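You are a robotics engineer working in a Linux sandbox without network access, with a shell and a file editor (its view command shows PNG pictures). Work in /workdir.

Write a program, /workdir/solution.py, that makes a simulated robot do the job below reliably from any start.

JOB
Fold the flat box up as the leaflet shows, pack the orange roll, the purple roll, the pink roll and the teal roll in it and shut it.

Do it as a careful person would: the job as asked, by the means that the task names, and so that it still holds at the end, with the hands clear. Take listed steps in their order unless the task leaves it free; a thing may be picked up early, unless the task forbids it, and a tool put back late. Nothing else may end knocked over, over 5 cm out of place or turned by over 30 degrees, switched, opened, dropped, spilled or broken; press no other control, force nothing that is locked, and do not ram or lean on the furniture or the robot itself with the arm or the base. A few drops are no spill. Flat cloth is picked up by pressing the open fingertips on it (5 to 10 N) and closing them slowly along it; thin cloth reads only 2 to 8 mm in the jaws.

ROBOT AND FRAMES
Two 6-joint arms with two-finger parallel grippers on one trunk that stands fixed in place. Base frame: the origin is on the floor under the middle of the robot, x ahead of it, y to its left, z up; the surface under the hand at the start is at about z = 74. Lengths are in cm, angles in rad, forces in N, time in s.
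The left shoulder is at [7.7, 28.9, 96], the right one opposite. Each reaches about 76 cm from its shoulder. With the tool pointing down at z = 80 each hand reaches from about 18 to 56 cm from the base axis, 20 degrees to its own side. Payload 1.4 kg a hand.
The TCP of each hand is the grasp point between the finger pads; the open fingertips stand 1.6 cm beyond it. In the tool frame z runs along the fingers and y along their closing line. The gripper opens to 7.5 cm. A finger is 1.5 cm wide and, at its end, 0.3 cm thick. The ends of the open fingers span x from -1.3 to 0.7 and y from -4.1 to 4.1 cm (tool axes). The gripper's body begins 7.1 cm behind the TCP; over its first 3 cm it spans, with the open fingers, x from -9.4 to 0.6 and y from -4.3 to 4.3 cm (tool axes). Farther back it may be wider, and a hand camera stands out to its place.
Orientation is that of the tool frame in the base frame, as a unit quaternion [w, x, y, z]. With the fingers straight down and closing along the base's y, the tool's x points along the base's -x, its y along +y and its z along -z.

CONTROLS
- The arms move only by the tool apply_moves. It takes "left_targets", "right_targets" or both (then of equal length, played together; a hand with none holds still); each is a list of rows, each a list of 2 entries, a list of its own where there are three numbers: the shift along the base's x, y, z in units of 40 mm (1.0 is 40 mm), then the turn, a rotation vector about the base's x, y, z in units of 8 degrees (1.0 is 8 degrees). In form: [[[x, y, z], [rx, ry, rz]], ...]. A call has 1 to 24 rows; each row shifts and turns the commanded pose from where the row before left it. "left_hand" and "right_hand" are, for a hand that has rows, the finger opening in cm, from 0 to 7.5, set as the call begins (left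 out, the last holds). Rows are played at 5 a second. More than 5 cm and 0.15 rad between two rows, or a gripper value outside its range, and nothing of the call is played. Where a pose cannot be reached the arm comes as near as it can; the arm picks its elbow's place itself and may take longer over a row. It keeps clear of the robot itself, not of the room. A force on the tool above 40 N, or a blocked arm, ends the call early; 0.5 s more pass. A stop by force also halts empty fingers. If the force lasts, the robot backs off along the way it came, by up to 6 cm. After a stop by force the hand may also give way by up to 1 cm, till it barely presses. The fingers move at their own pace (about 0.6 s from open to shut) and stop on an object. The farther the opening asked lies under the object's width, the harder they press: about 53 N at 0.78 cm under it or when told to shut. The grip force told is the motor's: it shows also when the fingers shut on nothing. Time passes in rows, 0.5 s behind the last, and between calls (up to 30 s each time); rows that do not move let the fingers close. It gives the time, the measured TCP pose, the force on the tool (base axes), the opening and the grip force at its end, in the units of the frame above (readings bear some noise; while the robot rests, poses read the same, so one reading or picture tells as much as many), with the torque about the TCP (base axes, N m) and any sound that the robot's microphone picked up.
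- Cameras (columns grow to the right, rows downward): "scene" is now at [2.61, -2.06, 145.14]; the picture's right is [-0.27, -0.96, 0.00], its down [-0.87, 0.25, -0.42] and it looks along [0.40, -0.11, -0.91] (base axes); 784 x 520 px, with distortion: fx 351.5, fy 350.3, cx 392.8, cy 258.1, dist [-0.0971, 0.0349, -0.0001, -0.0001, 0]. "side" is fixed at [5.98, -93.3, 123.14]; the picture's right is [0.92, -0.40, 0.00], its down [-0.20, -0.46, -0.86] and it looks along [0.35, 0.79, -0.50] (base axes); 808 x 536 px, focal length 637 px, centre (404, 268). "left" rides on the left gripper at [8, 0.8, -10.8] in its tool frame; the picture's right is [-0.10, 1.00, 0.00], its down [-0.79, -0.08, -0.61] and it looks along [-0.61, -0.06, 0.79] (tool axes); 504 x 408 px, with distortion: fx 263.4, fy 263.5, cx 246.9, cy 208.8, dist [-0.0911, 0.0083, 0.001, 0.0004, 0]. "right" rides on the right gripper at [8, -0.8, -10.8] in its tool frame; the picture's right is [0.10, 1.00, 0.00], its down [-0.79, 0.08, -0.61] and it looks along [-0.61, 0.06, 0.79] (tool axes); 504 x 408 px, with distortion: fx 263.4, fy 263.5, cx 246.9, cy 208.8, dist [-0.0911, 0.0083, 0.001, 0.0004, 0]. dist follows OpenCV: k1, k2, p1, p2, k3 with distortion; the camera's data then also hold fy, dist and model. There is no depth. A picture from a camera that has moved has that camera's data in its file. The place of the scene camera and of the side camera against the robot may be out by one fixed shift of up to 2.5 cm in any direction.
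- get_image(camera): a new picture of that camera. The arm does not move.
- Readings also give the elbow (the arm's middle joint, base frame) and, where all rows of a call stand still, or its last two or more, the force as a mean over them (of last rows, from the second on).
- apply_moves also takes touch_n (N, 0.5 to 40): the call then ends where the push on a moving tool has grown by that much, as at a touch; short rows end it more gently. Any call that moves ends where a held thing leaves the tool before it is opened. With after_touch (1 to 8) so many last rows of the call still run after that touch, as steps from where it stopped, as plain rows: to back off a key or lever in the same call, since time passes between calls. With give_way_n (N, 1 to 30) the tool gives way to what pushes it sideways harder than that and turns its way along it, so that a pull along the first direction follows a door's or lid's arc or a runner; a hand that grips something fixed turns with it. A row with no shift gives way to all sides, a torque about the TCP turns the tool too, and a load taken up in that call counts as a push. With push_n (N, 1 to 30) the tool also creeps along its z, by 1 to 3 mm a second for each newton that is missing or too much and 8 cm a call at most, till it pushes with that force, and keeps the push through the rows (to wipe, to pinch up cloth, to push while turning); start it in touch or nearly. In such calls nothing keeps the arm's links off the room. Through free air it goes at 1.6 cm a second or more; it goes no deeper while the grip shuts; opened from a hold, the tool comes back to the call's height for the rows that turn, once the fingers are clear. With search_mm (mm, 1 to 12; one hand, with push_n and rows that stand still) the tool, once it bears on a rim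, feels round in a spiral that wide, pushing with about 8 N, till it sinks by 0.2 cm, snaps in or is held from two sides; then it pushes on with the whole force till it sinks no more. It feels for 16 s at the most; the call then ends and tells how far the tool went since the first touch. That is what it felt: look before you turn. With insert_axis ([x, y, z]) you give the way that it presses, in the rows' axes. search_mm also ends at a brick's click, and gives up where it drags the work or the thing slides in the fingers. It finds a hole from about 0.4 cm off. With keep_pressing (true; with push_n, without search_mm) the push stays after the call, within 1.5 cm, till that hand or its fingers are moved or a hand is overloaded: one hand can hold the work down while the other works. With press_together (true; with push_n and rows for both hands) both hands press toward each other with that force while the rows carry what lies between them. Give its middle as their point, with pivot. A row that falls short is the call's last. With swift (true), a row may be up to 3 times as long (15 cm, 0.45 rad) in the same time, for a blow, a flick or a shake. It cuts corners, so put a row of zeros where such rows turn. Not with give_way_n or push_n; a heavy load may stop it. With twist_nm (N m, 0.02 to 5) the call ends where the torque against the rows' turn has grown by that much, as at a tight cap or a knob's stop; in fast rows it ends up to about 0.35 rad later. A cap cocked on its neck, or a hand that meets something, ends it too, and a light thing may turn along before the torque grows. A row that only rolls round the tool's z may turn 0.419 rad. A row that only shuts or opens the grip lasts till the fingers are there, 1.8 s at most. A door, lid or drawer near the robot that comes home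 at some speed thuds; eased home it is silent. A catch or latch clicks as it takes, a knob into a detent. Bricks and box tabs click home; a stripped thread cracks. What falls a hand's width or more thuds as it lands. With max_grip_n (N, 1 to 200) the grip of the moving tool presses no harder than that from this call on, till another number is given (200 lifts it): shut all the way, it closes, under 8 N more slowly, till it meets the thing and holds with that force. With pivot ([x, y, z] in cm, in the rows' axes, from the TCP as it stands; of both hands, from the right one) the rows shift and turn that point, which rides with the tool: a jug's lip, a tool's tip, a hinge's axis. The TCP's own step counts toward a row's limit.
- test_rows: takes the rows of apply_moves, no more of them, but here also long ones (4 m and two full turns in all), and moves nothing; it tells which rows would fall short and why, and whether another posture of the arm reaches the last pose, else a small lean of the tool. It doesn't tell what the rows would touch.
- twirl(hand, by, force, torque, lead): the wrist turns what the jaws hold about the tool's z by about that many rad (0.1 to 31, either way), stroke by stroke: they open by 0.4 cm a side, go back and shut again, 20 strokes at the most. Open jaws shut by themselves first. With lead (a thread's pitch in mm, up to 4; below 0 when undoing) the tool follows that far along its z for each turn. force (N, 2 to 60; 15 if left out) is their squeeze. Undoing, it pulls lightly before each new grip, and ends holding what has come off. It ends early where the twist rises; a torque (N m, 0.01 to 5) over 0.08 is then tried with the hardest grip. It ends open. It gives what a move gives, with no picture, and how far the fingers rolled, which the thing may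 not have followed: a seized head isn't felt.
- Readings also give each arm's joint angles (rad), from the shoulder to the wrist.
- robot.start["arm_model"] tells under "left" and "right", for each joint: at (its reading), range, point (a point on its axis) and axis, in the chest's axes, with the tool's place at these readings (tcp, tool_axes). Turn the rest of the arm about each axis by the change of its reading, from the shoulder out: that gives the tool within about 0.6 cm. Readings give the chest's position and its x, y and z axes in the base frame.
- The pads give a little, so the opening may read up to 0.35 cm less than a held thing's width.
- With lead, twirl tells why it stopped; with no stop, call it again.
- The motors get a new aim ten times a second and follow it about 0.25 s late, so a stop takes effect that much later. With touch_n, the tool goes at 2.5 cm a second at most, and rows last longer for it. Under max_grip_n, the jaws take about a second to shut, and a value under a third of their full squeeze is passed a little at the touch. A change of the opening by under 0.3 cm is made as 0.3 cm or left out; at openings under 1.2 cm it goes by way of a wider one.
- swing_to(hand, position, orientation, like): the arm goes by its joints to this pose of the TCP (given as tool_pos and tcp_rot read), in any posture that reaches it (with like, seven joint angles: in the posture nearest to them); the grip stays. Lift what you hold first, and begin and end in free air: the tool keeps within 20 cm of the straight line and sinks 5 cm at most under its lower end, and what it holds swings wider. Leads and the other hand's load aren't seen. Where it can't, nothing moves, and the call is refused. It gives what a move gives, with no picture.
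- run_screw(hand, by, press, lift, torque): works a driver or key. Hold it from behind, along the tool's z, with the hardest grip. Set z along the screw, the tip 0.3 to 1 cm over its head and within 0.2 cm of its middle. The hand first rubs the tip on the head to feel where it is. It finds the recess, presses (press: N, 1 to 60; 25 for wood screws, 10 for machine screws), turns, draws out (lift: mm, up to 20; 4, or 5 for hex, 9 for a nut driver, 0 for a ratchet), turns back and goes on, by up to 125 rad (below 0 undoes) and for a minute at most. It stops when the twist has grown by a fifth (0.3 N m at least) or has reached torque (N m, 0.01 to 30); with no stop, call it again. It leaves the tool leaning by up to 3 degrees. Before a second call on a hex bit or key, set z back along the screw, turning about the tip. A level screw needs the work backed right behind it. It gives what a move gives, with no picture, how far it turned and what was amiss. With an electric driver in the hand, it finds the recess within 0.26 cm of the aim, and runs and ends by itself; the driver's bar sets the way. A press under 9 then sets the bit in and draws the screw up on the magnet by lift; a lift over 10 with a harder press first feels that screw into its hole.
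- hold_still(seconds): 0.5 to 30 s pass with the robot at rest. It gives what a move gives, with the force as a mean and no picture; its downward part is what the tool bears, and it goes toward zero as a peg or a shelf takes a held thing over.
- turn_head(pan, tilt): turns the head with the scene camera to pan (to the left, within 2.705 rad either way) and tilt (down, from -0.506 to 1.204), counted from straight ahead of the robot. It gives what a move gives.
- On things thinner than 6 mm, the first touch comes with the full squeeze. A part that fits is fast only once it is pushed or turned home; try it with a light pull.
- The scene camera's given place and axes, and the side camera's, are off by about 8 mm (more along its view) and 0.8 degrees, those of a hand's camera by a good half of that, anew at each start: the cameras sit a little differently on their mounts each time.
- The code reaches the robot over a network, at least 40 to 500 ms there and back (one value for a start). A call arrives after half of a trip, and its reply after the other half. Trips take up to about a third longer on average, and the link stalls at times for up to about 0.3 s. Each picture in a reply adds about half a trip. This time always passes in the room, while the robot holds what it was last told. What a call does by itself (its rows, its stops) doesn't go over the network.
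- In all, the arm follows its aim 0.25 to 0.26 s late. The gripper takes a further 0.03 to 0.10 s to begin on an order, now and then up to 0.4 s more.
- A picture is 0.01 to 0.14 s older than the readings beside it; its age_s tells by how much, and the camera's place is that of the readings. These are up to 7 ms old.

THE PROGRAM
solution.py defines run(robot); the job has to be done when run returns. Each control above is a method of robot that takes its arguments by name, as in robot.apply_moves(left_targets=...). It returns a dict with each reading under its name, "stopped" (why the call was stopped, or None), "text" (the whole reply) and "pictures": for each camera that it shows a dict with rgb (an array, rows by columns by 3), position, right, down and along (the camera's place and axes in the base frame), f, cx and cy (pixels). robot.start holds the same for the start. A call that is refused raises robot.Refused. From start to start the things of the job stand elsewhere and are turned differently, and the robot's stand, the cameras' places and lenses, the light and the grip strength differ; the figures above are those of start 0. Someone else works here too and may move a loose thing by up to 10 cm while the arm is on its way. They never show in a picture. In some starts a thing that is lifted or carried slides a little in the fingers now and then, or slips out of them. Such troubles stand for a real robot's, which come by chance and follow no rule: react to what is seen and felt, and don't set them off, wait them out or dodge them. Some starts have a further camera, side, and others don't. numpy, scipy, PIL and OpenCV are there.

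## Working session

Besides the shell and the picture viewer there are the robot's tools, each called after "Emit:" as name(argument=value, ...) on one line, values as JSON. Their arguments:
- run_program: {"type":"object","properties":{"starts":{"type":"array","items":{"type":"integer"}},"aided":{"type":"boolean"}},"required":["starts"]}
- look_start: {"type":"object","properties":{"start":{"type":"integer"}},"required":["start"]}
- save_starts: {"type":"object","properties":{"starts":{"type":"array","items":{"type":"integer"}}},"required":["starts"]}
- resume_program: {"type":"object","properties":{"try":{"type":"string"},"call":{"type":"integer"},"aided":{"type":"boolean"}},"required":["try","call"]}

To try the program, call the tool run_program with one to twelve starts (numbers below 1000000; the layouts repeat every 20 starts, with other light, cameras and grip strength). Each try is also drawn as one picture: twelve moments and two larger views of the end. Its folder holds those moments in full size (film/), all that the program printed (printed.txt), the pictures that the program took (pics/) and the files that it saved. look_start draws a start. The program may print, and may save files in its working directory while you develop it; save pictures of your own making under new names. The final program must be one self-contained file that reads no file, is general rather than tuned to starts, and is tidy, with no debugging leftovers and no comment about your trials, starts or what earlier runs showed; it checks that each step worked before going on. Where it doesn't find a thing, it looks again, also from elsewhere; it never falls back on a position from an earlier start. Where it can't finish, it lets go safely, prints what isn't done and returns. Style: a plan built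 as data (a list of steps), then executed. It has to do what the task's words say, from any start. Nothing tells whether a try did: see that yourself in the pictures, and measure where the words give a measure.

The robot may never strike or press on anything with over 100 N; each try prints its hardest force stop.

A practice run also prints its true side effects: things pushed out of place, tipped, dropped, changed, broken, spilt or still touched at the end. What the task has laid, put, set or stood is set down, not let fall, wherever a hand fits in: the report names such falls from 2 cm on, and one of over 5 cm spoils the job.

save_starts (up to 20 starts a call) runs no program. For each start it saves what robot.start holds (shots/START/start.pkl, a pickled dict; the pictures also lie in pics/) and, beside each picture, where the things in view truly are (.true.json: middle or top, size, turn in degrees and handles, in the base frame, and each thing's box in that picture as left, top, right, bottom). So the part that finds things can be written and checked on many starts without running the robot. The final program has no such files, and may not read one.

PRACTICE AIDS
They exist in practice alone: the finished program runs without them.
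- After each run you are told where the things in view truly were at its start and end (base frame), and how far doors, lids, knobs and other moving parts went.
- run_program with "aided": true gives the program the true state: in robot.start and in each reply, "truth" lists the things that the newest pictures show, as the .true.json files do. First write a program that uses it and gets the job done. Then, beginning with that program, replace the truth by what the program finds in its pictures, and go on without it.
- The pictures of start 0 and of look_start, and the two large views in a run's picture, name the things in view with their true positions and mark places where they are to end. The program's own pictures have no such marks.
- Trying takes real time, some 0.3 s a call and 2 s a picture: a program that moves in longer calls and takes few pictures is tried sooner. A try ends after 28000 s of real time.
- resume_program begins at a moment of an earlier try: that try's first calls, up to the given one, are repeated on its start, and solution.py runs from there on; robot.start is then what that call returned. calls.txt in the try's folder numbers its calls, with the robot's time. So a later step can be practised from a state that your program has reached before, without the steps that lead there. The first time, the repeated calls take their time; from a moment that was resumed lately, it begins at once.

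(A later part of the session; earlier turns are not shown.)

```bash
cd /workdir && cat src/d_fold.py src/e_roll.py src/f_twist.py
```

```text
# ---------------------------------------------------------------- placing a hand

def tool(line, roll=0, lean=0, flip=1):
    """Fingers down and closing along the level way line. roll lifts the finger on that side,
    lean swings the fingers to the left of line, and flip = -1 puts the camera on the other side."""
    y = line * flip
    return turn(np.cross(line, UP), roll) @ turn(line, lean) @ np.c_[np.cross(UP, y), y, -UP]


def placed(point, R, tip=(0, 0, TIP)):
    """The pose that brings a point of the tool to a point in the room."""
    return point - R @ np.asarray(tip, float), R


def lifted(pose, by):
    return pose[0] + UP * by, pose[1]


def carried(pose, before, after, name):
    """Where a pose gets to that rides on a panel."""
    k = NAMES.index(name)
    Q = after.turns[k] @ before.turns[k].T
    return after.shifts[k] + (pose[0] - before.shifts[k]) @ Q.T, Q @ pose[1]


def joints_of(arm, poses):
    return arm.joints(np.array([p for p, _ in poses]), np.array([R for _, R in poses]))


def merit(robot, arm, poses, opening=WIDE, **options):
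    """How well the arm takes all these poses: negative if one is out of reach or not clear."""
    q = joints_of(arm, poses)
    margin = arm.margin(q).min()
    if margin < 0 or np.abs(np.diff(q[:, 5])).max(initial=0) > 2.5:
        return margin - 9
    return min(margin * 10 - .4, robot.clearance(arm, q, opening, **{"touching": NAMES, **options}).min())


def best_of(options, rate):
    """The highest rating, and the option that has it. Plans are rated so that 1 is good and 0 is impossible."""
    return max(((rate(option), option) for option in options), key=lambda pair: pair[0], default=(0, None))


# ---------------------------------------------------------------- folding a panel off the table

SLIDES = 62              # above this slant between a panel and a pad, its edge slides
PRESS, INWARD = 22, 3    # how the thumb bears on the card, N
OVERTURNING = vec(-5, -17)      # the same, while it pushes a steep panel over
PINCHED = 14             # from this angle on, an edge is high enough to be pinched
CREASE_YIELD = 1.25      # N cm for each cm of crease
CREASE_LENGTH = {name: 3.5 if "ear" in name else 15 if "wing" in name else 14.4 if name == "flap" else 16 for name in NAMES}
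WIDTH = {"far side": 3.92, "near side": 3.92, "front wall": 3.89, "wall top": .68, "inner wall": 3.71,
         "back wall": 3.92, "lid": 16.27, "flap": 3.1, "far wing": 3.1, "near wing": 3.1}


def springs_back_to(angle):
    return np.maximum(.6 * (angle - 13), 0)


def crease_torque(name, angle, rest):
    return CREASE_YIELD * CREASE_LENGTH[name] * np.clip((angle - rest) / (15 + rest / 1.5), -1, 1)


def heading(degrees):
    return vec(cos(degrees), sin(degrees))


def cross(a, b):
    return a[0] * b[1] - a[1] * b[0]


class Section:
    """A hand in a cut across a chain of panels. Points are (out, up) from the first crease, which lies on the table."""

    def __init__(self, robot, arm, chain, along, lean, flip):
        self.robot, self.arm, self.chain = robot, arm, chain
        self.along, self.lean, self.flip = along, lean, flip
        self.widths = np.array([WIDTH[name] for name in chain])
        self.aim()

    def aim(self):
        middle, self.axis = self.robot.box.crease(self.chain[0])
        self.axis = unit(self.axis * [1, 1, 0])
        self.middle, self.out = middle + self.axis * self.along, np.cross(UP, self.axis)
        self.rests = np.array([self.robot.box.angles[name] for name in self.chain])

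    def point(self, out, up):
        return self.middle + self.out * out + UP * up

    def pose(self, point, roll, side=0, back=0):
        """The hand with its fingertips' line through point, which lies side cm outward of the jaws' middle."""
        R = tool(self.out, roll, self.lean, self.flip)
        corner = .55 * np.sign(self.lean * self.flip)
        return placed(self.point(*(point + back * heading(roll + 90))), R, (corner, self.flip * side, TIP))

    def thumbed(self, roll, opening, thumb, back=0):
        return self.pose(thumb, roll, -opening / 2, back)

    def bear(self, roll, opening, thumb, force, twist=0, **options):
        """Roll the hand about the thumb, which exerts a force on the card."""
        goal = self.thumbed(roll, opening, thumb)
        self.robot.move(self.arm, goal, load=self.load(goal, thumb, force, twist), **options)

    def load(self, pose, point, force, twist=0):
        """A force (out, up) at a point, and a torque that folds."""
        return wrench(self.out * force[0] + UP * force[1], self.point(*point) - pose[0]) + np.r_[0, 0, 0, self.axis * twist]

    def bent(self, total):
        """The creases' angles with the last panel at this angle: they share alike until the first one yields."""
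        shares = np.full(len(self.chain), min((total - self.rests.sum()) / len(self.chain), 14.0))
        return self.rests + np.r_[total - self.rests.sum() - shares[1:].sum(), shares[1:]]

    def left_by(self, total):
        """The angles that the creases keep once the last panel has been at this angle."""
        return np.maximum(self.rests, springs_back_to(self.bent(total)))

    def corners(self, angles):
        slopes = np.cumsum(angles)
        return np.cumsum(np.c_[np.r_[0, self.widths * cos(slopes)], np.r_[0, self.widths * sin(slopes)]], 0)

    def edge(self, angles):
        """The outer rim of the last panel's edge."""
        return self.corners(angles)[-1] + HALF * heading(sum(angles) - 90)

    def total_at(self, height):
        """The last panel's angle when its edge is at this height."""
        totals = np.arange(0, 91, 5.)
        return np.interp(height, [self.edge(self.bent(total))[1] for total in totals], totals)

    def grip(self, total, inset, depth, steepest=90):
        """The roll, the opening and the thumb's place that hold the panel at an angle; None if there are none.

        The thumb stands inset from the crease. The edge sticks depth up the other pad until the panel slants
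        enough to let it slide.
        """
        roll, way, deep = 0, heading(total), np.interp(total, (115, 140), (.38, .28)) * self.widths.sum()

        def roll_for(depth):
            roll = np.degrees(np.arctan2(*edge[::-1]) - np.arcsin(min(1, depth / np.linalg.norm(edge))))
            return roll if total - roll < 90 else np.degrees(np.arctan2(*(edge - depth * way)[::-1]))

        for _ in range(2):
            thumb = vec(-inset, HALF + .28 * sin(np.clip(roll, 0, steepest)))
            edge = self.edge(self.bent(total)) - thumb
            roll = roll_for(np.interp(total - roll_for(depth), (SLIDES, SLIDES + 25), (depth, deep)))
        locked, roll = roll > steepest > total - SLIDES, min(roll, steepest)
        opening = edge @ heading(roll) if total - roll < 90 else cross(edge, way) / sin(total - roll)
        return None if locked or opening < 1.3 or edge @ heading(roll) < .45 else (roll, opening, thumb)

    def pinch(self, angles, roll, depth, back=0):
        """With the edge depth up the outer pad and the inner fingertip on the panel: the pose and the opening."""
        slant = min(sum(angles) - roll, 90)
        opening = (depth * cos(slant) + 2 * HALF) / sin(slant)
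        return self.pose(self.edge(angles), roll, opening / 2, back - depth), opening

    def bending(self, pose, angles, press):
        """The load that bends the creases while it keeps the first one on the table."""
        return self.load(pose, (0, 0), (0, -press), crease_torque(self.chain[0], angles[0], self.rests[0]))

    def room(self, poses, opening, press=5, also=()):
        """For each pose how well the arm takes it; negative if it does not."""
        q = joints_of(self.arm, poses)
        touching = [PANELS[self.chain[0]][0]] + family(self.chain[0]) + list(also)
        room = np.minimum(self.arm.margin(q) * 10 - .5, 3 * (self.middle[0] - SURE_TABLE))
        reached = room > 0
        if reached.any():
            room[reached] = np.minimum(room[reached], self.robot.clearance(self.arm, q[reached], opening, None, touching, False, press) - .3)
        return room


def sections(robot, chain, leans=range(-30, 31, 10)):
    return [Section(robot, arm, chain, along, lean, flip)
            for arm in robot.arms.values() for along in (0, -1.5, 1.5, -3, 3) for lean in leans for flip in (1, -1)]


def first_grip(cut):
    """How far behind the crease the thumb can stand, and how far up the other pad the edge then lies."""
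    width, rest = cut.widths.sum(), cut.rests.sum()
    share, opening = (.38, WIDE - .5) if rest < 50 else (.6, 6.6)
    depth = np.clip(cut.edge(cut.rests)[1], 0, share * width)
    return next(d for d in np.arange(width + 1.5, 0, -.05) if cut.grip(rest, d, depth)[1] < opening), depth


def over_thumb(cut, roll, opening, thumb, height):
    """The hand above its place; at a raised panel it keeps further out, so that the outer finger clears the edge."""
    return lifted(cut.thumbed(roll, opening, thumb + vec(min(cut.edge(cut.rests)[1] / 2, 1, -thumb[0] / 3), 0)), height)


def plan_thumb(robot, chain):
    """The hand and its place that fold a chain best. A panel that lies nearly flat only rises with an upright hand."""
    flat = sum(robot.box.angles[name] for name in chain) < 9
    cuts = sections(robot, chain, (0,) if flat else (0, -10, 10, -20, 20))
    inset, depth = first_grip(cuts[0])
    first, opening, thumb = cuts[0].grip(cuts[0].rests.sum(), inset, depth)
    rolls = np.r_[first, np.arange(38, first, -5.)[::-1]]

    def rate(cut):
        poses = [over_thumb(cut, first, opening, thumb, 7)] + [cut.thumbed(roll, opening, thumb) for roll in rolls]
        rooms = np.minimum.accumulate(cut.room(poses, WIDE, PRESS))[1:]
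        cut.steepest, room = rolls[rooms > 0].max(initial=0), rooms[rolls >= 20][0]
        if room <= 0:
            return 0
        if cut.rests.sum() < 40:
            strain = max(cut.arm.lead(cut.arm.joints(*poses[1]), wrench(-PRESS * UP)) - 8.3, 0)
        else:
            rolled = cut.thumbed(min(27, cut.steepest), opening, thumb)
            strain = max(cut.arm.lead(cut.arm.joints(*rolled), cut.load(rolled, thumb, OVERTURNING)) - 10, 0) / 2
        return max(.05, min(room, 1.5) / 4 + cut.steepest / 45 - abs(cut.lean) / 150 - abs(cut.along) / 70 - strain / 3)

    return best_of(cuts, rate)


def plant_thumb(robot, chain, press=PRESS, inset=np.inf):
    """Press one finger on the card, at most inset behind a crease, with the other on the table at the panel's edge."""
    cut = planned(robot, plan_thumb, chain)
    arm, (farthest, depth) = cut.arm, first_grip(cut)
    inset = min(inset, farthest)
    roll, opening, thumb = cut.grip(cut.rests.sum(), inset, depth)
    roll, wide = roll - 1, min(opening + .6, WIDE)
    note("thumb", chain, arm.name, cut.along, cut.lean, cut.flip, cut.steepest, f"rest {cut.rests.sum():.0f} inset {inset:.1f} depth {depth:.1f}")
    robot.make_way(arm, [over_thumb(cut, roll, wide, thumb, 7), cut.thumbed(cut.steepest, opening, thumb)])
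    robot.travel(arm, over_thumb(cut, roll, wide, thumb, 7), WIDE)
    robot.look(arm.name)
    cut.aim()
    if depth > 1:
        robot.move(arm, over_thumb(cut, roll, wide, thumb, 4.5), step=1, wait=1)
        robot.settle(arm, .35, 2)
    robot.move(arm, over_thumb(cut, roll, wide, thumb, 1.4), lifted(cut.thumbed(roll, wide, thumb), 1.2), step=1, grip=wide, wait=1)
    robot.settle(arm, .25)
    cut.middle += UP * robot.land(arm, cut.thumbed(roll, wide, thumb))
    cut.bear(roll, opening, thumb, (0, -2), grip=opening - .2, squeeze=20, wait=3)
    for share in (.5, 1):
        cut.bear(roll, opening, thumb, share * vec(-INWARD, -press), wait=3)
    return cut, inset, depth


def lift_thumb(robot, cut, inset, roll, reached, opening):
    for press in (.5 * PRESS, 1):
        cut.bear(np.clip(roll, 8, 25), opening, vec(-inset, 2 * HALF), (0, -press), swing=7, grip=opening, squeeze=20, wait=2)
    robot.rise(cut.arm)
    robot.box = robot.box.folded(dict(zip(cut.chain, cut.left_by(reached))))


def fold(robot, chain, squeeze, inset):
    """With the thumb planted, the other finger carries a panel's edge up by friction, until one of them slips."""
    press, squash = max(PRESS, squeeze + 3), .012 * squeeze
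    cut, inset, depth = plant_thumb(robot, chain, press, inset)
    arm, reached = cut.arm, cut.rests.sum()
    roll, opening, thumb = cut.grip(reached, inset, depth)
    robot.move(arm, load=arm.load, grip=opening - 2.5, squeeze=squeeze, wait=4)
    T0(cut, roll, squeeze)
    inset += np.clip(arm.opening + squash - opening, -.8, .3)
    for total in np.arange(reached + 7, 85, 7):
        grip = cut.grip(total, max(inset, .1), depth, cut.steepest)
        if not grip or cut.left_by(reached).sum() > PINCHED + 5:
            break
        roll, opening, thumb = grip
        try:
            cut.bear(roll, opening, thumb, (-INWARD, -press if roll < 10 else -PRESS), 25, swing=4.5)
        except Stopped:
            break
        slipped = max(opening - squash - arm.opening, 0) / cos(roll)
        T1(cut, roll, total, slipped)
        if arm.squeeze < 1.2 or slipped > 1:
            break
        reached = max(reached, min(total, cut.total_at(2 * HALF + arm.opening * sin(roll))))
        inset -= slipped
        cut.middle -= cut.out * slipped
    if cut.rests.sum() >= 2:       # a raised edge always gains a little
        reached = max(reached, next(total for total in range(90) if cut.left_by(total).sum() > cut.rests.sum() + 1.4))
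    lift_thumb(robot, cut, inset, roll, reached, arm.opening + .6)
    T2(cut, reached)


def flatten(robot, chain, most):
    """Push a steep panel over to the angle most: with the thumb planted, the other fingertip pushes its face."""
    cut, inset, depth = plant_thumb(robot, chain, -OVERTURNING[1])
    arm, reached, roll = cut.arm, cut.rests.sum(), 0
    for total in np.linspace(reached, most, 9)[1:]:
        grip = cut.grip(total, inset, depth, cut.steepest)
        if not grip:
            break
        roll, opening, thumb = grip
        try:
            force = np.interp(total, (115, 140), (-2, OVERTURNING[0])), OVERTURNING[1]
            twist = np.interp(total, (125, 150), (10, -15))
            cut.bear(roll, opening, thumb, force, twist, swing=4.5, grip=opening - .25, squeeze=20, wait=1)
        except Stopped:
            break
        trace(f"total {total:.0f} roll {roll:.0f} opening {opening:.2f} wider {arm.opening + .25 - opening:.2f} inset {inset:.2f}")
        reached = total
    lift_thumb(robot, cut, inset, roll, reached, WIDE)
    return arm


def take_edge(robot, cut, roll, depth, closed, press):
    """Straddle a raised edge and shut the jaws on it, while the panel rises to the angles closed."""
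    arm = cut.arm
    robot.travel(arm, cut.pinch(cut.rests, roll, depth, depth + 5)[0], 6)
    robot.look(arm.name)
    cut.aim()
    pose, opening = cut.pinch(cut.rests, roll, depth)
    robot.move(arm, cut.pinch(cut.rests, roll, depth, depth + 1)[0], step=1, grip=opening + 1.2, wait=1)
    robot.settle(arm, .25)
    if cut.edge(cut.rests)[1] - depth * cos(roll) < .4:
        cut.middle += UP * robot.land(arm, pose)
    else:
        robot.move(arm, pose, step=.4, wait=2)
    for share in (1 / 3, 2 / 3, 1):
        cut.middle += UP * .1
        angles = cut.rests + (closed - cut.rests) * share
        pose, opening = cut.pinch(angles, roll, depth)
        robot.move(arm, pose, load=cut.bending(pose, angles, press), grip=opening * (opening > 1.2), squeeze=200, step=.6, wait=2)
    if not arm.pinches():
        if cut.rests.sum() < 40:
            robot.box = robot.box.folded(dict.fromkeys(cut.chain, 2 / len(cut.chain)))
        raise Failed(f"the fingers missed the {cut.chain[-1]}")


def steer(robot, cut, start, end, depth, press, wait=0):
    """Bend a pinched panel's chain from one set of angles toward another, as far as the arm reaches. Returns the angles reached."""
    def pose(angles):
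        return cut.pinch(angles, sum(angles) - 90, depth)[0]

    count = max(1, int(np.ceil(max(np.abs(np.cumsum(end - start)).max() / 20, np.linalg.norm(cut.edge(end) - cut.edge(start)) / 5))))
    stages = [angles for angles in np.linspace(start, end, 4 * count + 1)[1:] if cut.arm.margin(cut.arm.joints(*pose(angles)), 0) > 0]
    for i in range(0, len(stages), 4):
        start = stages[i:i + 4][-1]
        robot.move(cut.arm, *map(pose, stages[i:i + 4]), swing=9, step=3, load=cut.bending(pose(start), start, press),
                   wait=wait * (i + 4 >= len(stages)))
        cut.rests = np.maximum(cut.rests, springs_back_to(start))
    return start


def pinch_depth(cut, roll):
    """How far up the outer pad a raised edge can be taken."""
    return min(2.2, (cut.edge(cut.rests)[1] + HALF) / cos(roll), (cut.widths[-1] - .6) * sin(cut.rests.sum() - roll))


def plan_curl(robot, chain):
    rolls = np.arange(-25, 76, 5.)

    def rate(cut):
        turning = cut.room([cut.pinch(cut.bent(90 + roll), roll, 2)[0] for roll in rolls], 1)
        entering = cut.room([cut.pinch(cut.rests, roll, pinch_depth(cut, roll), back)[0] for roll in rolls[:6] for back in (0, 6)], 6)
        starts = np.flatnonzero(np.minimum(turning[:6], entering.reshape(-1, 2).min(1)) > 0)
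        if not len(starts):
            return 0
        first = starts[np.abs(rolls[starts] - np.clip(cut.rests.sum() - 40, -25, 0)).argmin()]
        cut.rolls = rolls[first], rolls[first + np.argmax(np.r_[turning[first:], -1] < 0) - 1]
        return (cut.rolls[1] - .4 * max(cut.rolls[0] - cut.rests.sum() + 40, 0) - abs(cut.lean) / 6 - abs(cut.along) / 3) / 35

    return best_of(sections(robot, chain), rate)


def curl(robot, chain):
    """Pinch a raised panel and turn it over, so that it springs back to a steep angle."""
    cut = planned(robot, plan_curl, chain)
    arm, (first, last), press = cut.arm, cut.rolls, 5
    depth = pinch_depth(cut, first)
    note("curl", chain, arm.name, cut.along, cut.lean, cut.flip, first, last, round(depth, 1))
    closed, over = cut.bent(90 + first), cut.bent(90 + last)
    robot.make_way(arm, [cut.pinch(cut.bent(90 + roll), roll, depth, back)[0] for roll in (first, last / 2, last) for back in (0, 7)])
    take_edge(robot, cut, first, depth, closed, press)
    over = steer(robot, cut, closed, over, depth, press, wait=2)
    eased = steer(robot, cut, over, cut.bent(max(cut.rests.sum(), 90 + first)), depth, 1, wait=1)
    robot.move(arm, grip=3, wait=3)
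    robot.move(arm, cut.pinch(eased, sum(eased) - 90, depth, depth + 4)[0], step=1.2, grip=4)
    robot.box = robot.box.folded(dict(zip(chain, cut.rests)))
    return arm


# ---------------------------------------------------------------- folding a raised panel, with the other hand holding the box

BRACING = [(tool(turn(UP, heading) @ X, roll, lean), np.hypot(roll, lean))
           for heading in range(0, 360, 30) for roll in (0, 15, -15, 30, -30, 45, -45) for lean in (0, 20, -20, -40)]


def pinched(box, name, point, way, flip, back=0):
    """The hand with its fingertips round a point of a panel, pointing along way (both as on the flat blank)."""
    R = box.turns[NAMES.index(name)] @ np.c_[np.cross(UP * flip, way), UP * flip, way]
    return placed(box.on(name, point), R, (0, 0, TIP + back))


def brace_pose(robot, arm, spots, partner, press=5, later=()):
    """A pose that presses the shut fingers on one of these spots; None if there is none.

    It keeps clear of the other arm at the joints partner, and also serves with the box as it is to be later.
    """
    if robot.bracing is arm and not later and robot.clearance(arm, arm.goal, 0, touching=NAMES, other=partner) > 0:
        return arm.pose(arm.goal)
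    box = robot.box
    tips = [box.at((*spot, 2 * HALF)[:3]) for spot in spots]
    poses = [placed(tip, R) for tip in tips for R, _ in BRACING]
    p, R = (np.array(part) for part in zip(*poses))
    q = np.array([arm.joints(*pose) for pose in [(p, R), (p + 5 * UP, R)] + [carried((p, R), box, each, "base") for each in later]])
    reach, upright = np.minimum(arm.margin(q).min(0) * 10 - .6, 2), np.tile([1.5 - slant / 50 for _, slant in BRACING], len(tips))
    reach[np.min([arm.pose(joints)[0][:, 0] for joints in q], 0) < SURE_TABLE] = 0
    flat = [name for name, R, gap in zip(NAMES, box.turns, box.distances(tips[0])) if R[2, 2] > cos(15) or gap < 1.5]
    best = 0, None
    for i in np.argsort(-reach - upright):
        if reach[i] > 0 and reach[i] + upright[i] > best[0]:
            room = min(reach[i], robot.clearance(arm, q[:2, i], 0, None, flat, partner, press, -.5).min(),
                       *(robot.clearance(arm, joints, 0, each, flat, False, press, .3) for joints, each in zip(q[2:, i], later)))
            best = max(best, ((room > 0) * (room + upright[i]), poses[i]), key=lambda pair: pair[0])
    return best[1]


def brace(robot, arm, pose, press=5, slant=0):
    """Hold the box down with one hand."""
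    if robot.bracing is arm and np.allclose(pose[0], arm.pose(arm.goal)[0]):
        return
    let_go(robot)
    note("brace", arm.name, ((pose[0] + TIP * pose[1][:, 2] - robot.box.origin) @ robot.box.R).round(1), (pose[1][:, 2] @ robot.box.R).round(1))
    robot.make_way(arm, [pose, lifted(pose, 6)])
    robot.travel(arm, lifted(pose, 5), 0)
    pose = lifted(pose, robot.land(arm, pose))
    held = 0
    try:
        for force in np.r_[np.arange(7, press - 2, 7), press + vec(0, 3, 6, 9)]:
            robot.move(arm, pose, load=wrench((slant - UP) * force, TIP * pose[1][:, 2]), wait=2)
            held = force
            if force >= press and (arm.felt[2] > .75 * press or np.linalg.norm(arm.told[0] - pose[0]) > 7.8):
                break
    except Stopped:     # the arm gives no more in this posture
        for force in np.linspace(0, max(held - 1, 4), 3)[1:]:
            robot.move(arm, pose, load=wrench((slant - UP) * force, TIP * pose[1][:, 2]), wait=1)
    robot.bracing = arm


def let_go(robot):
    arm, robot.bracing = robot.bracing, None
    if arm:
        robot.move(arm, wait=4)
        robot.rise(arm)


def ear_grips(name):
    """Ways to pinch an ear near its end (point, way, flip), each with the angle at which the inner finger meets the side."""
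    side, end = np.sign(PANELS[name][1])
    out, depth = 4.05 if end > 0 else 3.65, 1.75
    for slant in (0, -12, 12, -25, -35):
        way = vec(-side * cos(slant), end * sin(slant), 0)
        for flip in (1, -1):
            edge_slant = slant + 45 * (np.cross(UP * flip, way)[1] * end > 0)
            room = out - .55 - depth * np.tan(np.radians(edge_slant))
            yield (vec(side * (12.07 - depth), end * (8.3 + out), 0), way, flip), min(180 - np.degrees(np.arctan2(.9, room)), 165)


def on_ear(box, name, grip, angle, back=None):
    """The hand that holds an ear at an angle; with back, it is astride the ear as that stands, so far above it."""
    pose = pinched(box.folded({PANELS[name][0]: 90, name: angle}), name, *grip)
    return pose if back is None else placed(box.on(name, grip[0]), pose[1], (0, 0, TIP + back))


def plan_ear(robot, name):
    box, wall, side = robot.box, PANELS[name][0], np.sign(PANELS[name][1][0])
    rest = box.angles[name]

    def span(arm, grip, most):
        angles = np.arange(most, rest - 1, -7.)[::-1]
        q = joints_of(arm, [on_ear(box, name, grip, a) for a in angles] + [on_ear(box, name, grip, a, 6) for a in angles[:5]])
        room = np.minimum(arm.margin(q) * 10 - .6, robot.clearance(arm, q, 3, None, [name, wall], False) - .5)
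        for first in np.flatnonzero(np.minimum(room[:5], room[len(angles):]) > 0)[:1]:
            angles = angles[first:first + np.argmax(np.r_[room[first:len(angles)], -1] < 0)]
            if springs_back_to(angles[-1]) > max(rest + 2, 70):
                yield angles[-1] - first - 4 * abs(grip[1][1]) - 3 * (robot.bracing is arm), arm, grip, angles

    spots = [(-6 * side, 15.5), (0, 15.5), (-6 * side, 11), (-5 * side, -5), (-5 * side, -18)]
    options = [option for arm in robot.arms.values() for grip, most in ear_grips(name) for option in span(arm, grip, most)]
    for _, arm, grip, angles in sorted(options, key=lambda option: -option[0])[:8]:
        poses = [on_ear(box, name, grip, angles[0], 6), lifted(on_ear(box, name, grip, 90), 4)]
        hold = brace_pose(robot, robot.other(arm), spots, joints_of(arm, poses + [on_ear(box, name, grip, a) for a in angles[::-3]]))
        if hold is not None:
            return (angles[-1] - 125) / (32 if "back" in name else 22), (arm, grip, angles, hold)
    return 0, None


def fold_ear(robot, name):
    """Pinch an ear from above and turn it until it nearly lies on its side wall; it springs back to about a right angle."""
    arm, grip, angles, hold = planned(robot, plan_ear, name)

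    def pose(angle, back=None):
        return on_ear(robot.box, name, grip, angle, back)

    note("ear", name, arm.name, *grip, angles[[0, -1]])
    brace(robot, robot.other(arm), hold)
    robot.travel(arm, pose(angles[0], 6), 5.5)
    robot.look(arm.name)
    robot.move(arm, pose(angles[0], 3), step=1, wait=1)
    robot.settle(arm, .25)
    robot.move(arm, pose(angles[0], 0), step=.7, wait=1)
    robot.move(arm, pose(angles[0]), step=.5, grip=0, squeeze=200, wait=4)
    if not arm.pinches():
        raise Failed(f"the fingers missed the {name}")
    axis, done = robot.box.folded({PANELS[name][0]: 90}).crease(name)[1], 1
    while done < len(angles) and arm.felt[3:] @ -axis < 25:
        stop = max(min(done + 7, len(angles) - 3), done + 1)
        robot.move(arm, *map(pose, angles[done:stop]), swing=8, load=np.r_[0, 0, 0, 4 * axis], wait=1)
        done = stop
    rest = max(robot.box.angles[name], springs_back_to(angles[done - 1]))
    robot.box = robot.box.folded({name: rest})
    robot.move(arm, *map(pose, np.linspace(angles[done - 1], rest, 11)), pose(rest, 0), swing=8, wait=1)
    robot.move(arm, grip=3, wait=3)
    robot.move(arm, pose(rest, 3.5), step=1.2)
```

```bash
cd /workdir && cat devbot.py common.py e42.py mk.sh rl.py tk.py dg.sh show.sh; ls; ls -d tries/110* runs/110* 110* 2>/dev/null | head -20
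```

```text
# ======== dev harness
import pickle,glob,sys,traceback
np.set_printoptions(precision=2,suppress=True,linewidth=200)
TRUE={'left side':'far side','right side':'near side','left front ear':'far front ear','right front ear':'near front ear','left back ear':'far back ear','right back ear':'near back ear','left lid wing':'far wing','right lid wing':'near wing','lid flap':'flap'}
class Api:
    def __init__(s,r): s.r=r; s.start=r.start; s.T={}; s.n=0; s.t=r.start['time_s']; s.see(r.start); s.ex=None; s.keys=set()
    def see(s,o):
        s.fresh=set()
        for t in o.get('truth') or []:
            n=t['name'].replace('flat box ',''); n=TRUE.get(n,n); s.T[n]=t; s.fresh.add(n)
    def __getattr__(s,name):
        if name=='Refused': return s.r.Refused
        def f(**k):
            s.k=k; o=getattr(s.r,name)(**k); s.n+=1; s.see(o); s.t=o.get('time_s',s.t); s.o=o
            if o.get('stopped'): note('STOP',s.n,o['stopped'][:110])
            ex=[l for l in o['text'].split('\n') if l.split(':')[0] not in o and l.strip()] if name=='apply_moves' else s.ex
            if ex and ex!=s.ex: note('TEXT',s.n,[l[:200] for l in ex[:3]])
            s.ex=ex
            for key in o:
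                if key not in s.start and key not in('stopped','text','truth','heard','taken') and 'stop' not in key and 'mean' not in key and 'allow' not in key and (key not in s.keys or 'reach' in key): s.keys.add(key); note('KEY',s.n,key,str(o[key])[:200])
            if o.get('heard'): note('HEARD',s.n,o['heard'])
            return o
        return f
HIST={}
def save(r,tag=''):
    st=dict(arms={h:{k:v for k,v in a.__dict__.items() if k!='first_view'} for h,a in r.arms.items()},box=r.box and (r.box.place,r.box.angles),rest={k:v for k,v in r.__dict__.items() if k not in('api','arms','box','seen','bracing','carrying')},bracing=r.bracing and r.bracing.name,n=r.api.n,T=r.api.T)
    HIST[r.api.t]=pickle.dumps(st); pickle.dump(HIST,open('state.pkl','wb'))
def boot(robot):
    if robot.start['time_s']==0: r=Robot(Api(robot))
    else:
        r=Robot.__new__(Robot); r.api=Api(robot); r.arms={h:Arm.__new__(Arm) for h in HANDS}
        H=min((pickle.load(open(f,'rb')) for f in glob.glob(f'/workdir/runs/{RESUME}*/state.pkl')),key=lambda H:min(abs(t-robot.start['time_s']) for t in H)); HIST.update({t:v for t,v in H.items() if t<=robot.start['time_s']+.7})
        st=pickle.loads(HIST[max(HIST)]); assert abs(max(HIST)-robot.start['time_s'])<1.5,(max(HIST),robot.start['time_s'])
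        for h,a in st['arms'].items(): r.arms[h].__dict__.update({'unsure':False,'first_view':View(pickle.load(open('/workdir/shots/0/start.pkl','rb'))['pictures'][h]),**a})
        r.clicks=0; r.carrying=None; r.found_at=30; r.box=st['box'] and Box(*st['box']); r.__dict__.update(st['rest']); r.bracing=r.arms.get(st.get('bracing')); r.api.n=st['n']; r.api.T={**st['T'],**r.api.T}
    globals()["CUR"]=r; return r
def truebox(r):
    T=r.api.T; b=T['flat box']
    return Box([*b['centre'][:2],(b['yaw']+360)%360-180],{n:T[n]['now'] if n in T else 0. for n in NAMES[1:]})
def say(r,tag,arm=None,parts=(),extra=''):
    T=r.api.T; out=f'{r.api.n} {tag}:'
    if arm:
        p,R=arm.now; g=arm.pose(arm.goal)
        out+=f' dp{((p-g[0])@r.box.R).round(1)} dr{(np.degrees(rotation_vector(R@g[1].T))@r.box.R).round(0)} F{(arm.felt[:3]@r.box.R).round(0)} o{arm.opening:.2f} g{arm.squeeze:.0f}'
    out+=' | '+' '.join(f"{n}={T[n]['now']:.0f}{'' if n in r.api.fresh else '*'}/{r.box.angles[n]:.0f}" for n in parts if n in T)
    if 'flat box' in T: b=truebox(r); out+=f" B{b.place[:2]}{b.place[2]:.0f}/{r.box.place.round(1)}"
    print(out,extra)
def looked(r,camera,fit,tries):
    if globals().get('MOCK'): return
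    trace('look',camera,f'{fit.agree}/{fit.count}',V(fit.change[:3]),V(np.degrees(fit.change[3:])),[round(t[0]) for t in tries]); snap(r,fit)
    if 'flat box' in r.api.T:
        d={k:v for k,v in fit.view.__dict__.items() if k not in('brown','light','rgb')}
        pickle.dump((d,fit.box.place,fit.box.angles,truebox(r).angles,r.api.fresh),open(f'look_{r.api.n:04d}.pkl','wb'))
SAID={}
def check(r,tag):
    if 'flat box' in r.api.T and r.box and not globals().get('MOCK'):
        t=truebox(r); now={n:f'{t.angles[n]:.0f}/{r.box.angles[n]:.0f}' for n in SHORT}
        ch=[n for n in SHORT if np.abs(np.array([t.angles[n],r.box.angles[n]])-SAID.get(n,0)).max()>2.5]; SAID.update({n:np.array([t.angles[n],r.box.angles[n]]) for n in ch})
        note(r.api.n,tag,*(SHORT[n]+now[n] for n in ch),'B'+V(t.place,0),'d'+V(t.place-r.box.place))
    else: note(r.api.n,tag,r.box and V(r.box.place,0))
SHORT={'far side':'fs','near side':'ns','far front ear':'ffe','near front ear':'nfe','far back ear':'fbe','near back ear':'nbe','front wall':'fw','wall top':'wt','inner wall':'iw','back wall':'bw','lid':'lid','far wing':'fwg','near wing':'nwg','flap':'flap'}
_take=Robot.take; LAST={}
def V(v,d=1): return ','.join(f'{x:.{d}f}'.replace('-0.0','0.0') if d else str(int(round(x))) for x in v)
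def take(r,reply):
    _take(r,reply); api=r.api; fr=[f for f in traceback.extract_stack()[:-1] if f.name not in('play','move','<module>')][-1]
    out=f'{api.n} {fr.name}:{fr.lineno}'; B=r.box.R if r.box else np.eye(3)
    for h,a in r.arms.items():
        if h+'_targets' in api.k or api.k.get('hand')==h:
            p,R=a.now; g=a.pose(a.goal)
            out+=f' {h[0].upper()}{len(api.k.get(h+"_targets",[]))} e{V((p+TIP*R[:,2]-g[0]-TIP*g[1][:,2])@B)} r{V(np.degrees(rotation_vector(R@g[1].T))@B,0)} F{V(a.felt[:3]@B,0)} T{V(a.felt[3:]@B,0)} o{a.opening:.1f}g{a.squeeze:.0f}'
            d=np.linalg.norm(a.told[0]-a.reading[0])
            if d>6: out+=f' d{d:.0f}/{np.linalg.norm(rotation_vector(a.told[1]@a.reading[1].T)):.2f}/{np.abs(a.joints(*a.told)-a.joints(*a.reading)).max():.2f}'
    ch=[n for n in SHORT if n in api.T and abs(api.T[n]['now']-LAST.get(n,0))>.9]; LAST.update({n:api.T[n]['now'] for n in ch})
    out+=' | '+' '.join(f'{SHORT[n]}{LAST[n]:.0f}' for n in ch)
    if 'flat box' in api.T:
        b=np.r_[truebox(r).place,api.T['flat box']['centre'][2]-74.1]
        if np.abs((b-LAST.get('b',0))*[1,1,.3,1.5]).max()>.25: out+=' B'+V(b[:3+(b[3]>.15)]); LAST['b']=b
    open('log.txt','a').write(out+'\n'); return reply
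Robot.take=take
def note(*a): print(*a,file=open('notes.txt','a')); print('#',*a,file=open('log.txt','a'))
def snap(r,fit,name=None):
    view,box=fit.view,fit.box
    s=1.3; im=cv2.resize(view.rgb[:,:,::-1],None,fx=s,fy=s); P,N,O=card_edges(view,box)
    if len(P):
        off,ok=edge_offsets(view,P,N,3)
        for u,o,k in zip(view.project(P),off,ok): cv2.circle(im,tuple(int(v) for v in (u+.5)*s),1,(0,255,0) if k and abs(o)<1.5 else (0,0,255),-1)
    cv2.imwrite(f'fit_{r.api.n:04d}{name or ""}.jpg',im)
def trace(*a): print('#',*a,file=open('log.txt','a'))
TT={}
def T1(cut,roll,total=None,slipped=0):
    r,arm=cut.robot,cut.arm
    if 'flat box' not in r.api.T: TT['o'].append(f'| {roll:.0f}:{total} o{arm.opening:.2f} g{arm.squeeze:.0f} F{arm.felt[2]:.0f}'); return
    t=truebox(r); d=(t.place-TT.setdefault('b',t.place))[:2]
    TT['o'].append(f'| {roll:.0f}:{"+".join("%.0f"%t.angles[n] for n in cut.chain)} o{arm.opening:.1f} g{arm.squeeze:.0f} F{arm.felt[:3]@cut.out:.0f},{arm.felt[2]:.0f}'+(f' c{arm.felt[3:]@cut.axis/max(arm.felt[2],5):.0f}' if total is None else '')+(f' b{d@cut.out[:2]:.1f}' if np.abs(d).max()>.15 else ''))
def T0(cut,roll,S): TT.clear(); TT['o']=[f'S{S}']; T1(cut,roll)
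def T2(cut,reached): note('FOLD',SHORT[cut.chain[-1]],f'{cut.rests.sum():.0f}>{reached:.0f}','est %.0f'%sum(cut.robot.box.angles[n] for n in cut.chain),'rest',*("%.0f"%truebox(cut.robot).angles[n] for n in cut.chain if 'flat box' in cut.robot.api.T),*TT['o'])
def run(robot):
    import time
    r=boot(robot)
    for k in range(getattr(r,'step',0),len(PLAN)):
        r.step=k; save(r); t=time.time(); c=time.process_time()
        note('==',k,PLAN[k][0],'call',r.api.n)
        if k==globals().get('UNTIL'): return
        try: ok=attempt(r,*PLAN[k])
        except Exception: note(traceback.format_exc()); print(traceback.format_exc()[-600:]); return
        check(r,f'done {time.time()-t:.0f}s cpu {time.process_time()-c:.0f}')
        if not ok: print('Not done from step',k,PLAN[k][0]); break
    else: print('all done')
    try: clear_hands(r)
    except Failed as e: print(e)
RESUME=""
#!/bin/bash
cd /workdir; cat src/[a-y]_*.py devbot.py common.py $1 > solution.py; python3 -m py_compile solution.py
import sys,re
# digest of each roll: the last state in each stage
for run in sys.argv[1:]:
    L=open(f'runs/{run}/log.txt').read().split('\n'); A={}; rows=[]; on=False; st=None
    for l in L:
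        if not l.startswith('#'):
            for n,v in re.findall(r' (fw|wt|iw|ffe|nfe)(-?\d+)',l.split('|')[-1]): A[n]=int(v)
        if l.startswith('# roll left'): on=True; rows=[]; head=l[2:]+f" from {A.get('fw')},{A.get('wt')},{A.get('iw')}"; st=None
        elif on and l.startswith('# ['):
            s=l[3:l.index(']')].split(); k=(s[2].rstrip('.'),s[3].rstrip('.'),s[1])
            if k!=st: rows.append([k,'',0]); st=k
            rows[-1].append(l.split()[-1]); rows[-1][2]+=1
        elif on and ' go:' in l and rows:
            e=re.search(r' e([-\d.]+),([-\d.]+),([-\d.]+)',l); g=re.search(r'o([\d.]+)g(\d+)',l)
            rows[-1][1]=f"{e[2]},{e[3]} g{g[2]} {A.get('fw')},{A.get('wt')},{A.get('iw')}"
        elif on and (l.startswith('# FAILED') or 'rolled' in l):
            print(run,head,'|',' | '.join(f"{r[0][0]}/{r[0][1]}x{r[2]} {r[1]}" for r in rows[:12]),'=>',l[:40]); on=False; print()
import sys,re
for run in sys.argv[1:]:
    L=open(f'runs/{run}/log.txt').read().split('\n'); A={}; on=False; rows=[]; n=0
    for l in L:
        if not l.startswith('#'):
            for k,v in re.findall(r' (bw|lid|flap)(-?\d+)',l.split('|')[-1]): A[k]=int(v)
        if re.match(r'# \d+ tuck',l) or (on and ('FAILED' in l or ' done' in l)):
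            if rows and n<2: print(run,' | '.join(rows),'=>',A); n+=1
            on=True; rows=[]
        elif on and re.match(r'# \d+ \d+ -?[\d.]+ ',l): st=l[2:].split()
        elif on and ' go:' in l:
            e=re.search(r' e([-\d.]+),([-\d.]+),([-\d.]+) r\S+ F(\S+) ',l); g=re.search(r'o([\d.]+)g(\d+)',l)
            rows.append(f"{st[0]},{st[1]} p{st[3]},{st[4]} e{e[2]},{e[3]} Fz{e[4].split(',')[2]} g{g[2]} {A['bw']},{A['lid']},{A['flap']}")
#!/bin/bash
# digest: dg.sh RUN_startN from_step to_step
sed -n "/^== $2 /,/^== $3 /p" /workdir/runs/$1/notes.txt | grep -v -E "^(thumb|KEY|TEXT)" | sed -E 's/^(FOLD [^|]*)\|.*/\1/; s/^FOLD ([a-z]+) [0-9>]+ est ([0-9]+) rest ([-0-9 ]+) (S[0-9]+) /F\2,\3,\4/; s/^curl .*(right|left)/curl/; s/^room \[[^]]*\]/room/; s/^slide.*/slide/; s/stopped in row//; s/; the comm.*//; s/ +/ /g; s/^(== [0-9]+) .* call/\1 call/; s/the box is not seen.*/UNSEEN/' | cut -c1-${W:-130} | tr '\n' ';' | sed 's/==/\n==/g'; echo
#!/bin/bash
awk -v a=$2 -v b=$3 '$1!="#"{p=($1>=a && $1<=b)} p{print}' /workdir/runs/$1*/log.txt | sed -E 's/ T[-0-9,]+//g; s/stopped in row/row/; s/; the commanded.*//' | cut -c1-${W:-150}
__pycache__
c.sh
cam.py
cc.sh
common.py
devbot.py
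dg.sh
dv.py
dw.py
e17.py
e18.py
e19.py
e20.py
e21.py
e22.py
e23.py
e24.py
e25.py
e26.py
e27.py
e28.py
e29.py
e30.py
e31.py
e32.py
e33.py
e33t.py
e34.py
e35.py
e36.py
e37.py
e38.py
e39.py
e40.py
e41.py
e42.py
e43.py
e44.py
e45.py
e46.py
e47.py
e48.py
e49.py
ed.py
f.sh
flatfit.py
l.sh
lk.py
mk.sh
mock.py
mont.py
old
p.sh
p1.py
pics
rl.py
runs
shots
show.sh
solution.py
src
start0
t11.py
t12.py
t13.py
t14.py
t15.py
t16.py
t17.py
t18.py
t19.py
t20.py
t21.py
t22.py
t23.py
t24.py
t25.py
t26.py
t27.py
t28.py
t29.py
t30.py
t31.py
t32.py
t33.py
t34.py
t35.py
t36.py
t37.py
tk.py
tv.py
v
runs/110_start0
runs/110_start1
runs/110_start11
runs/110_start14
runs/110_start15
runs/110_start16
runs/110_start3
runs/110_start5
runs/110_start6
runs/110_start7
runs/110_start8
runs/110_start9
```

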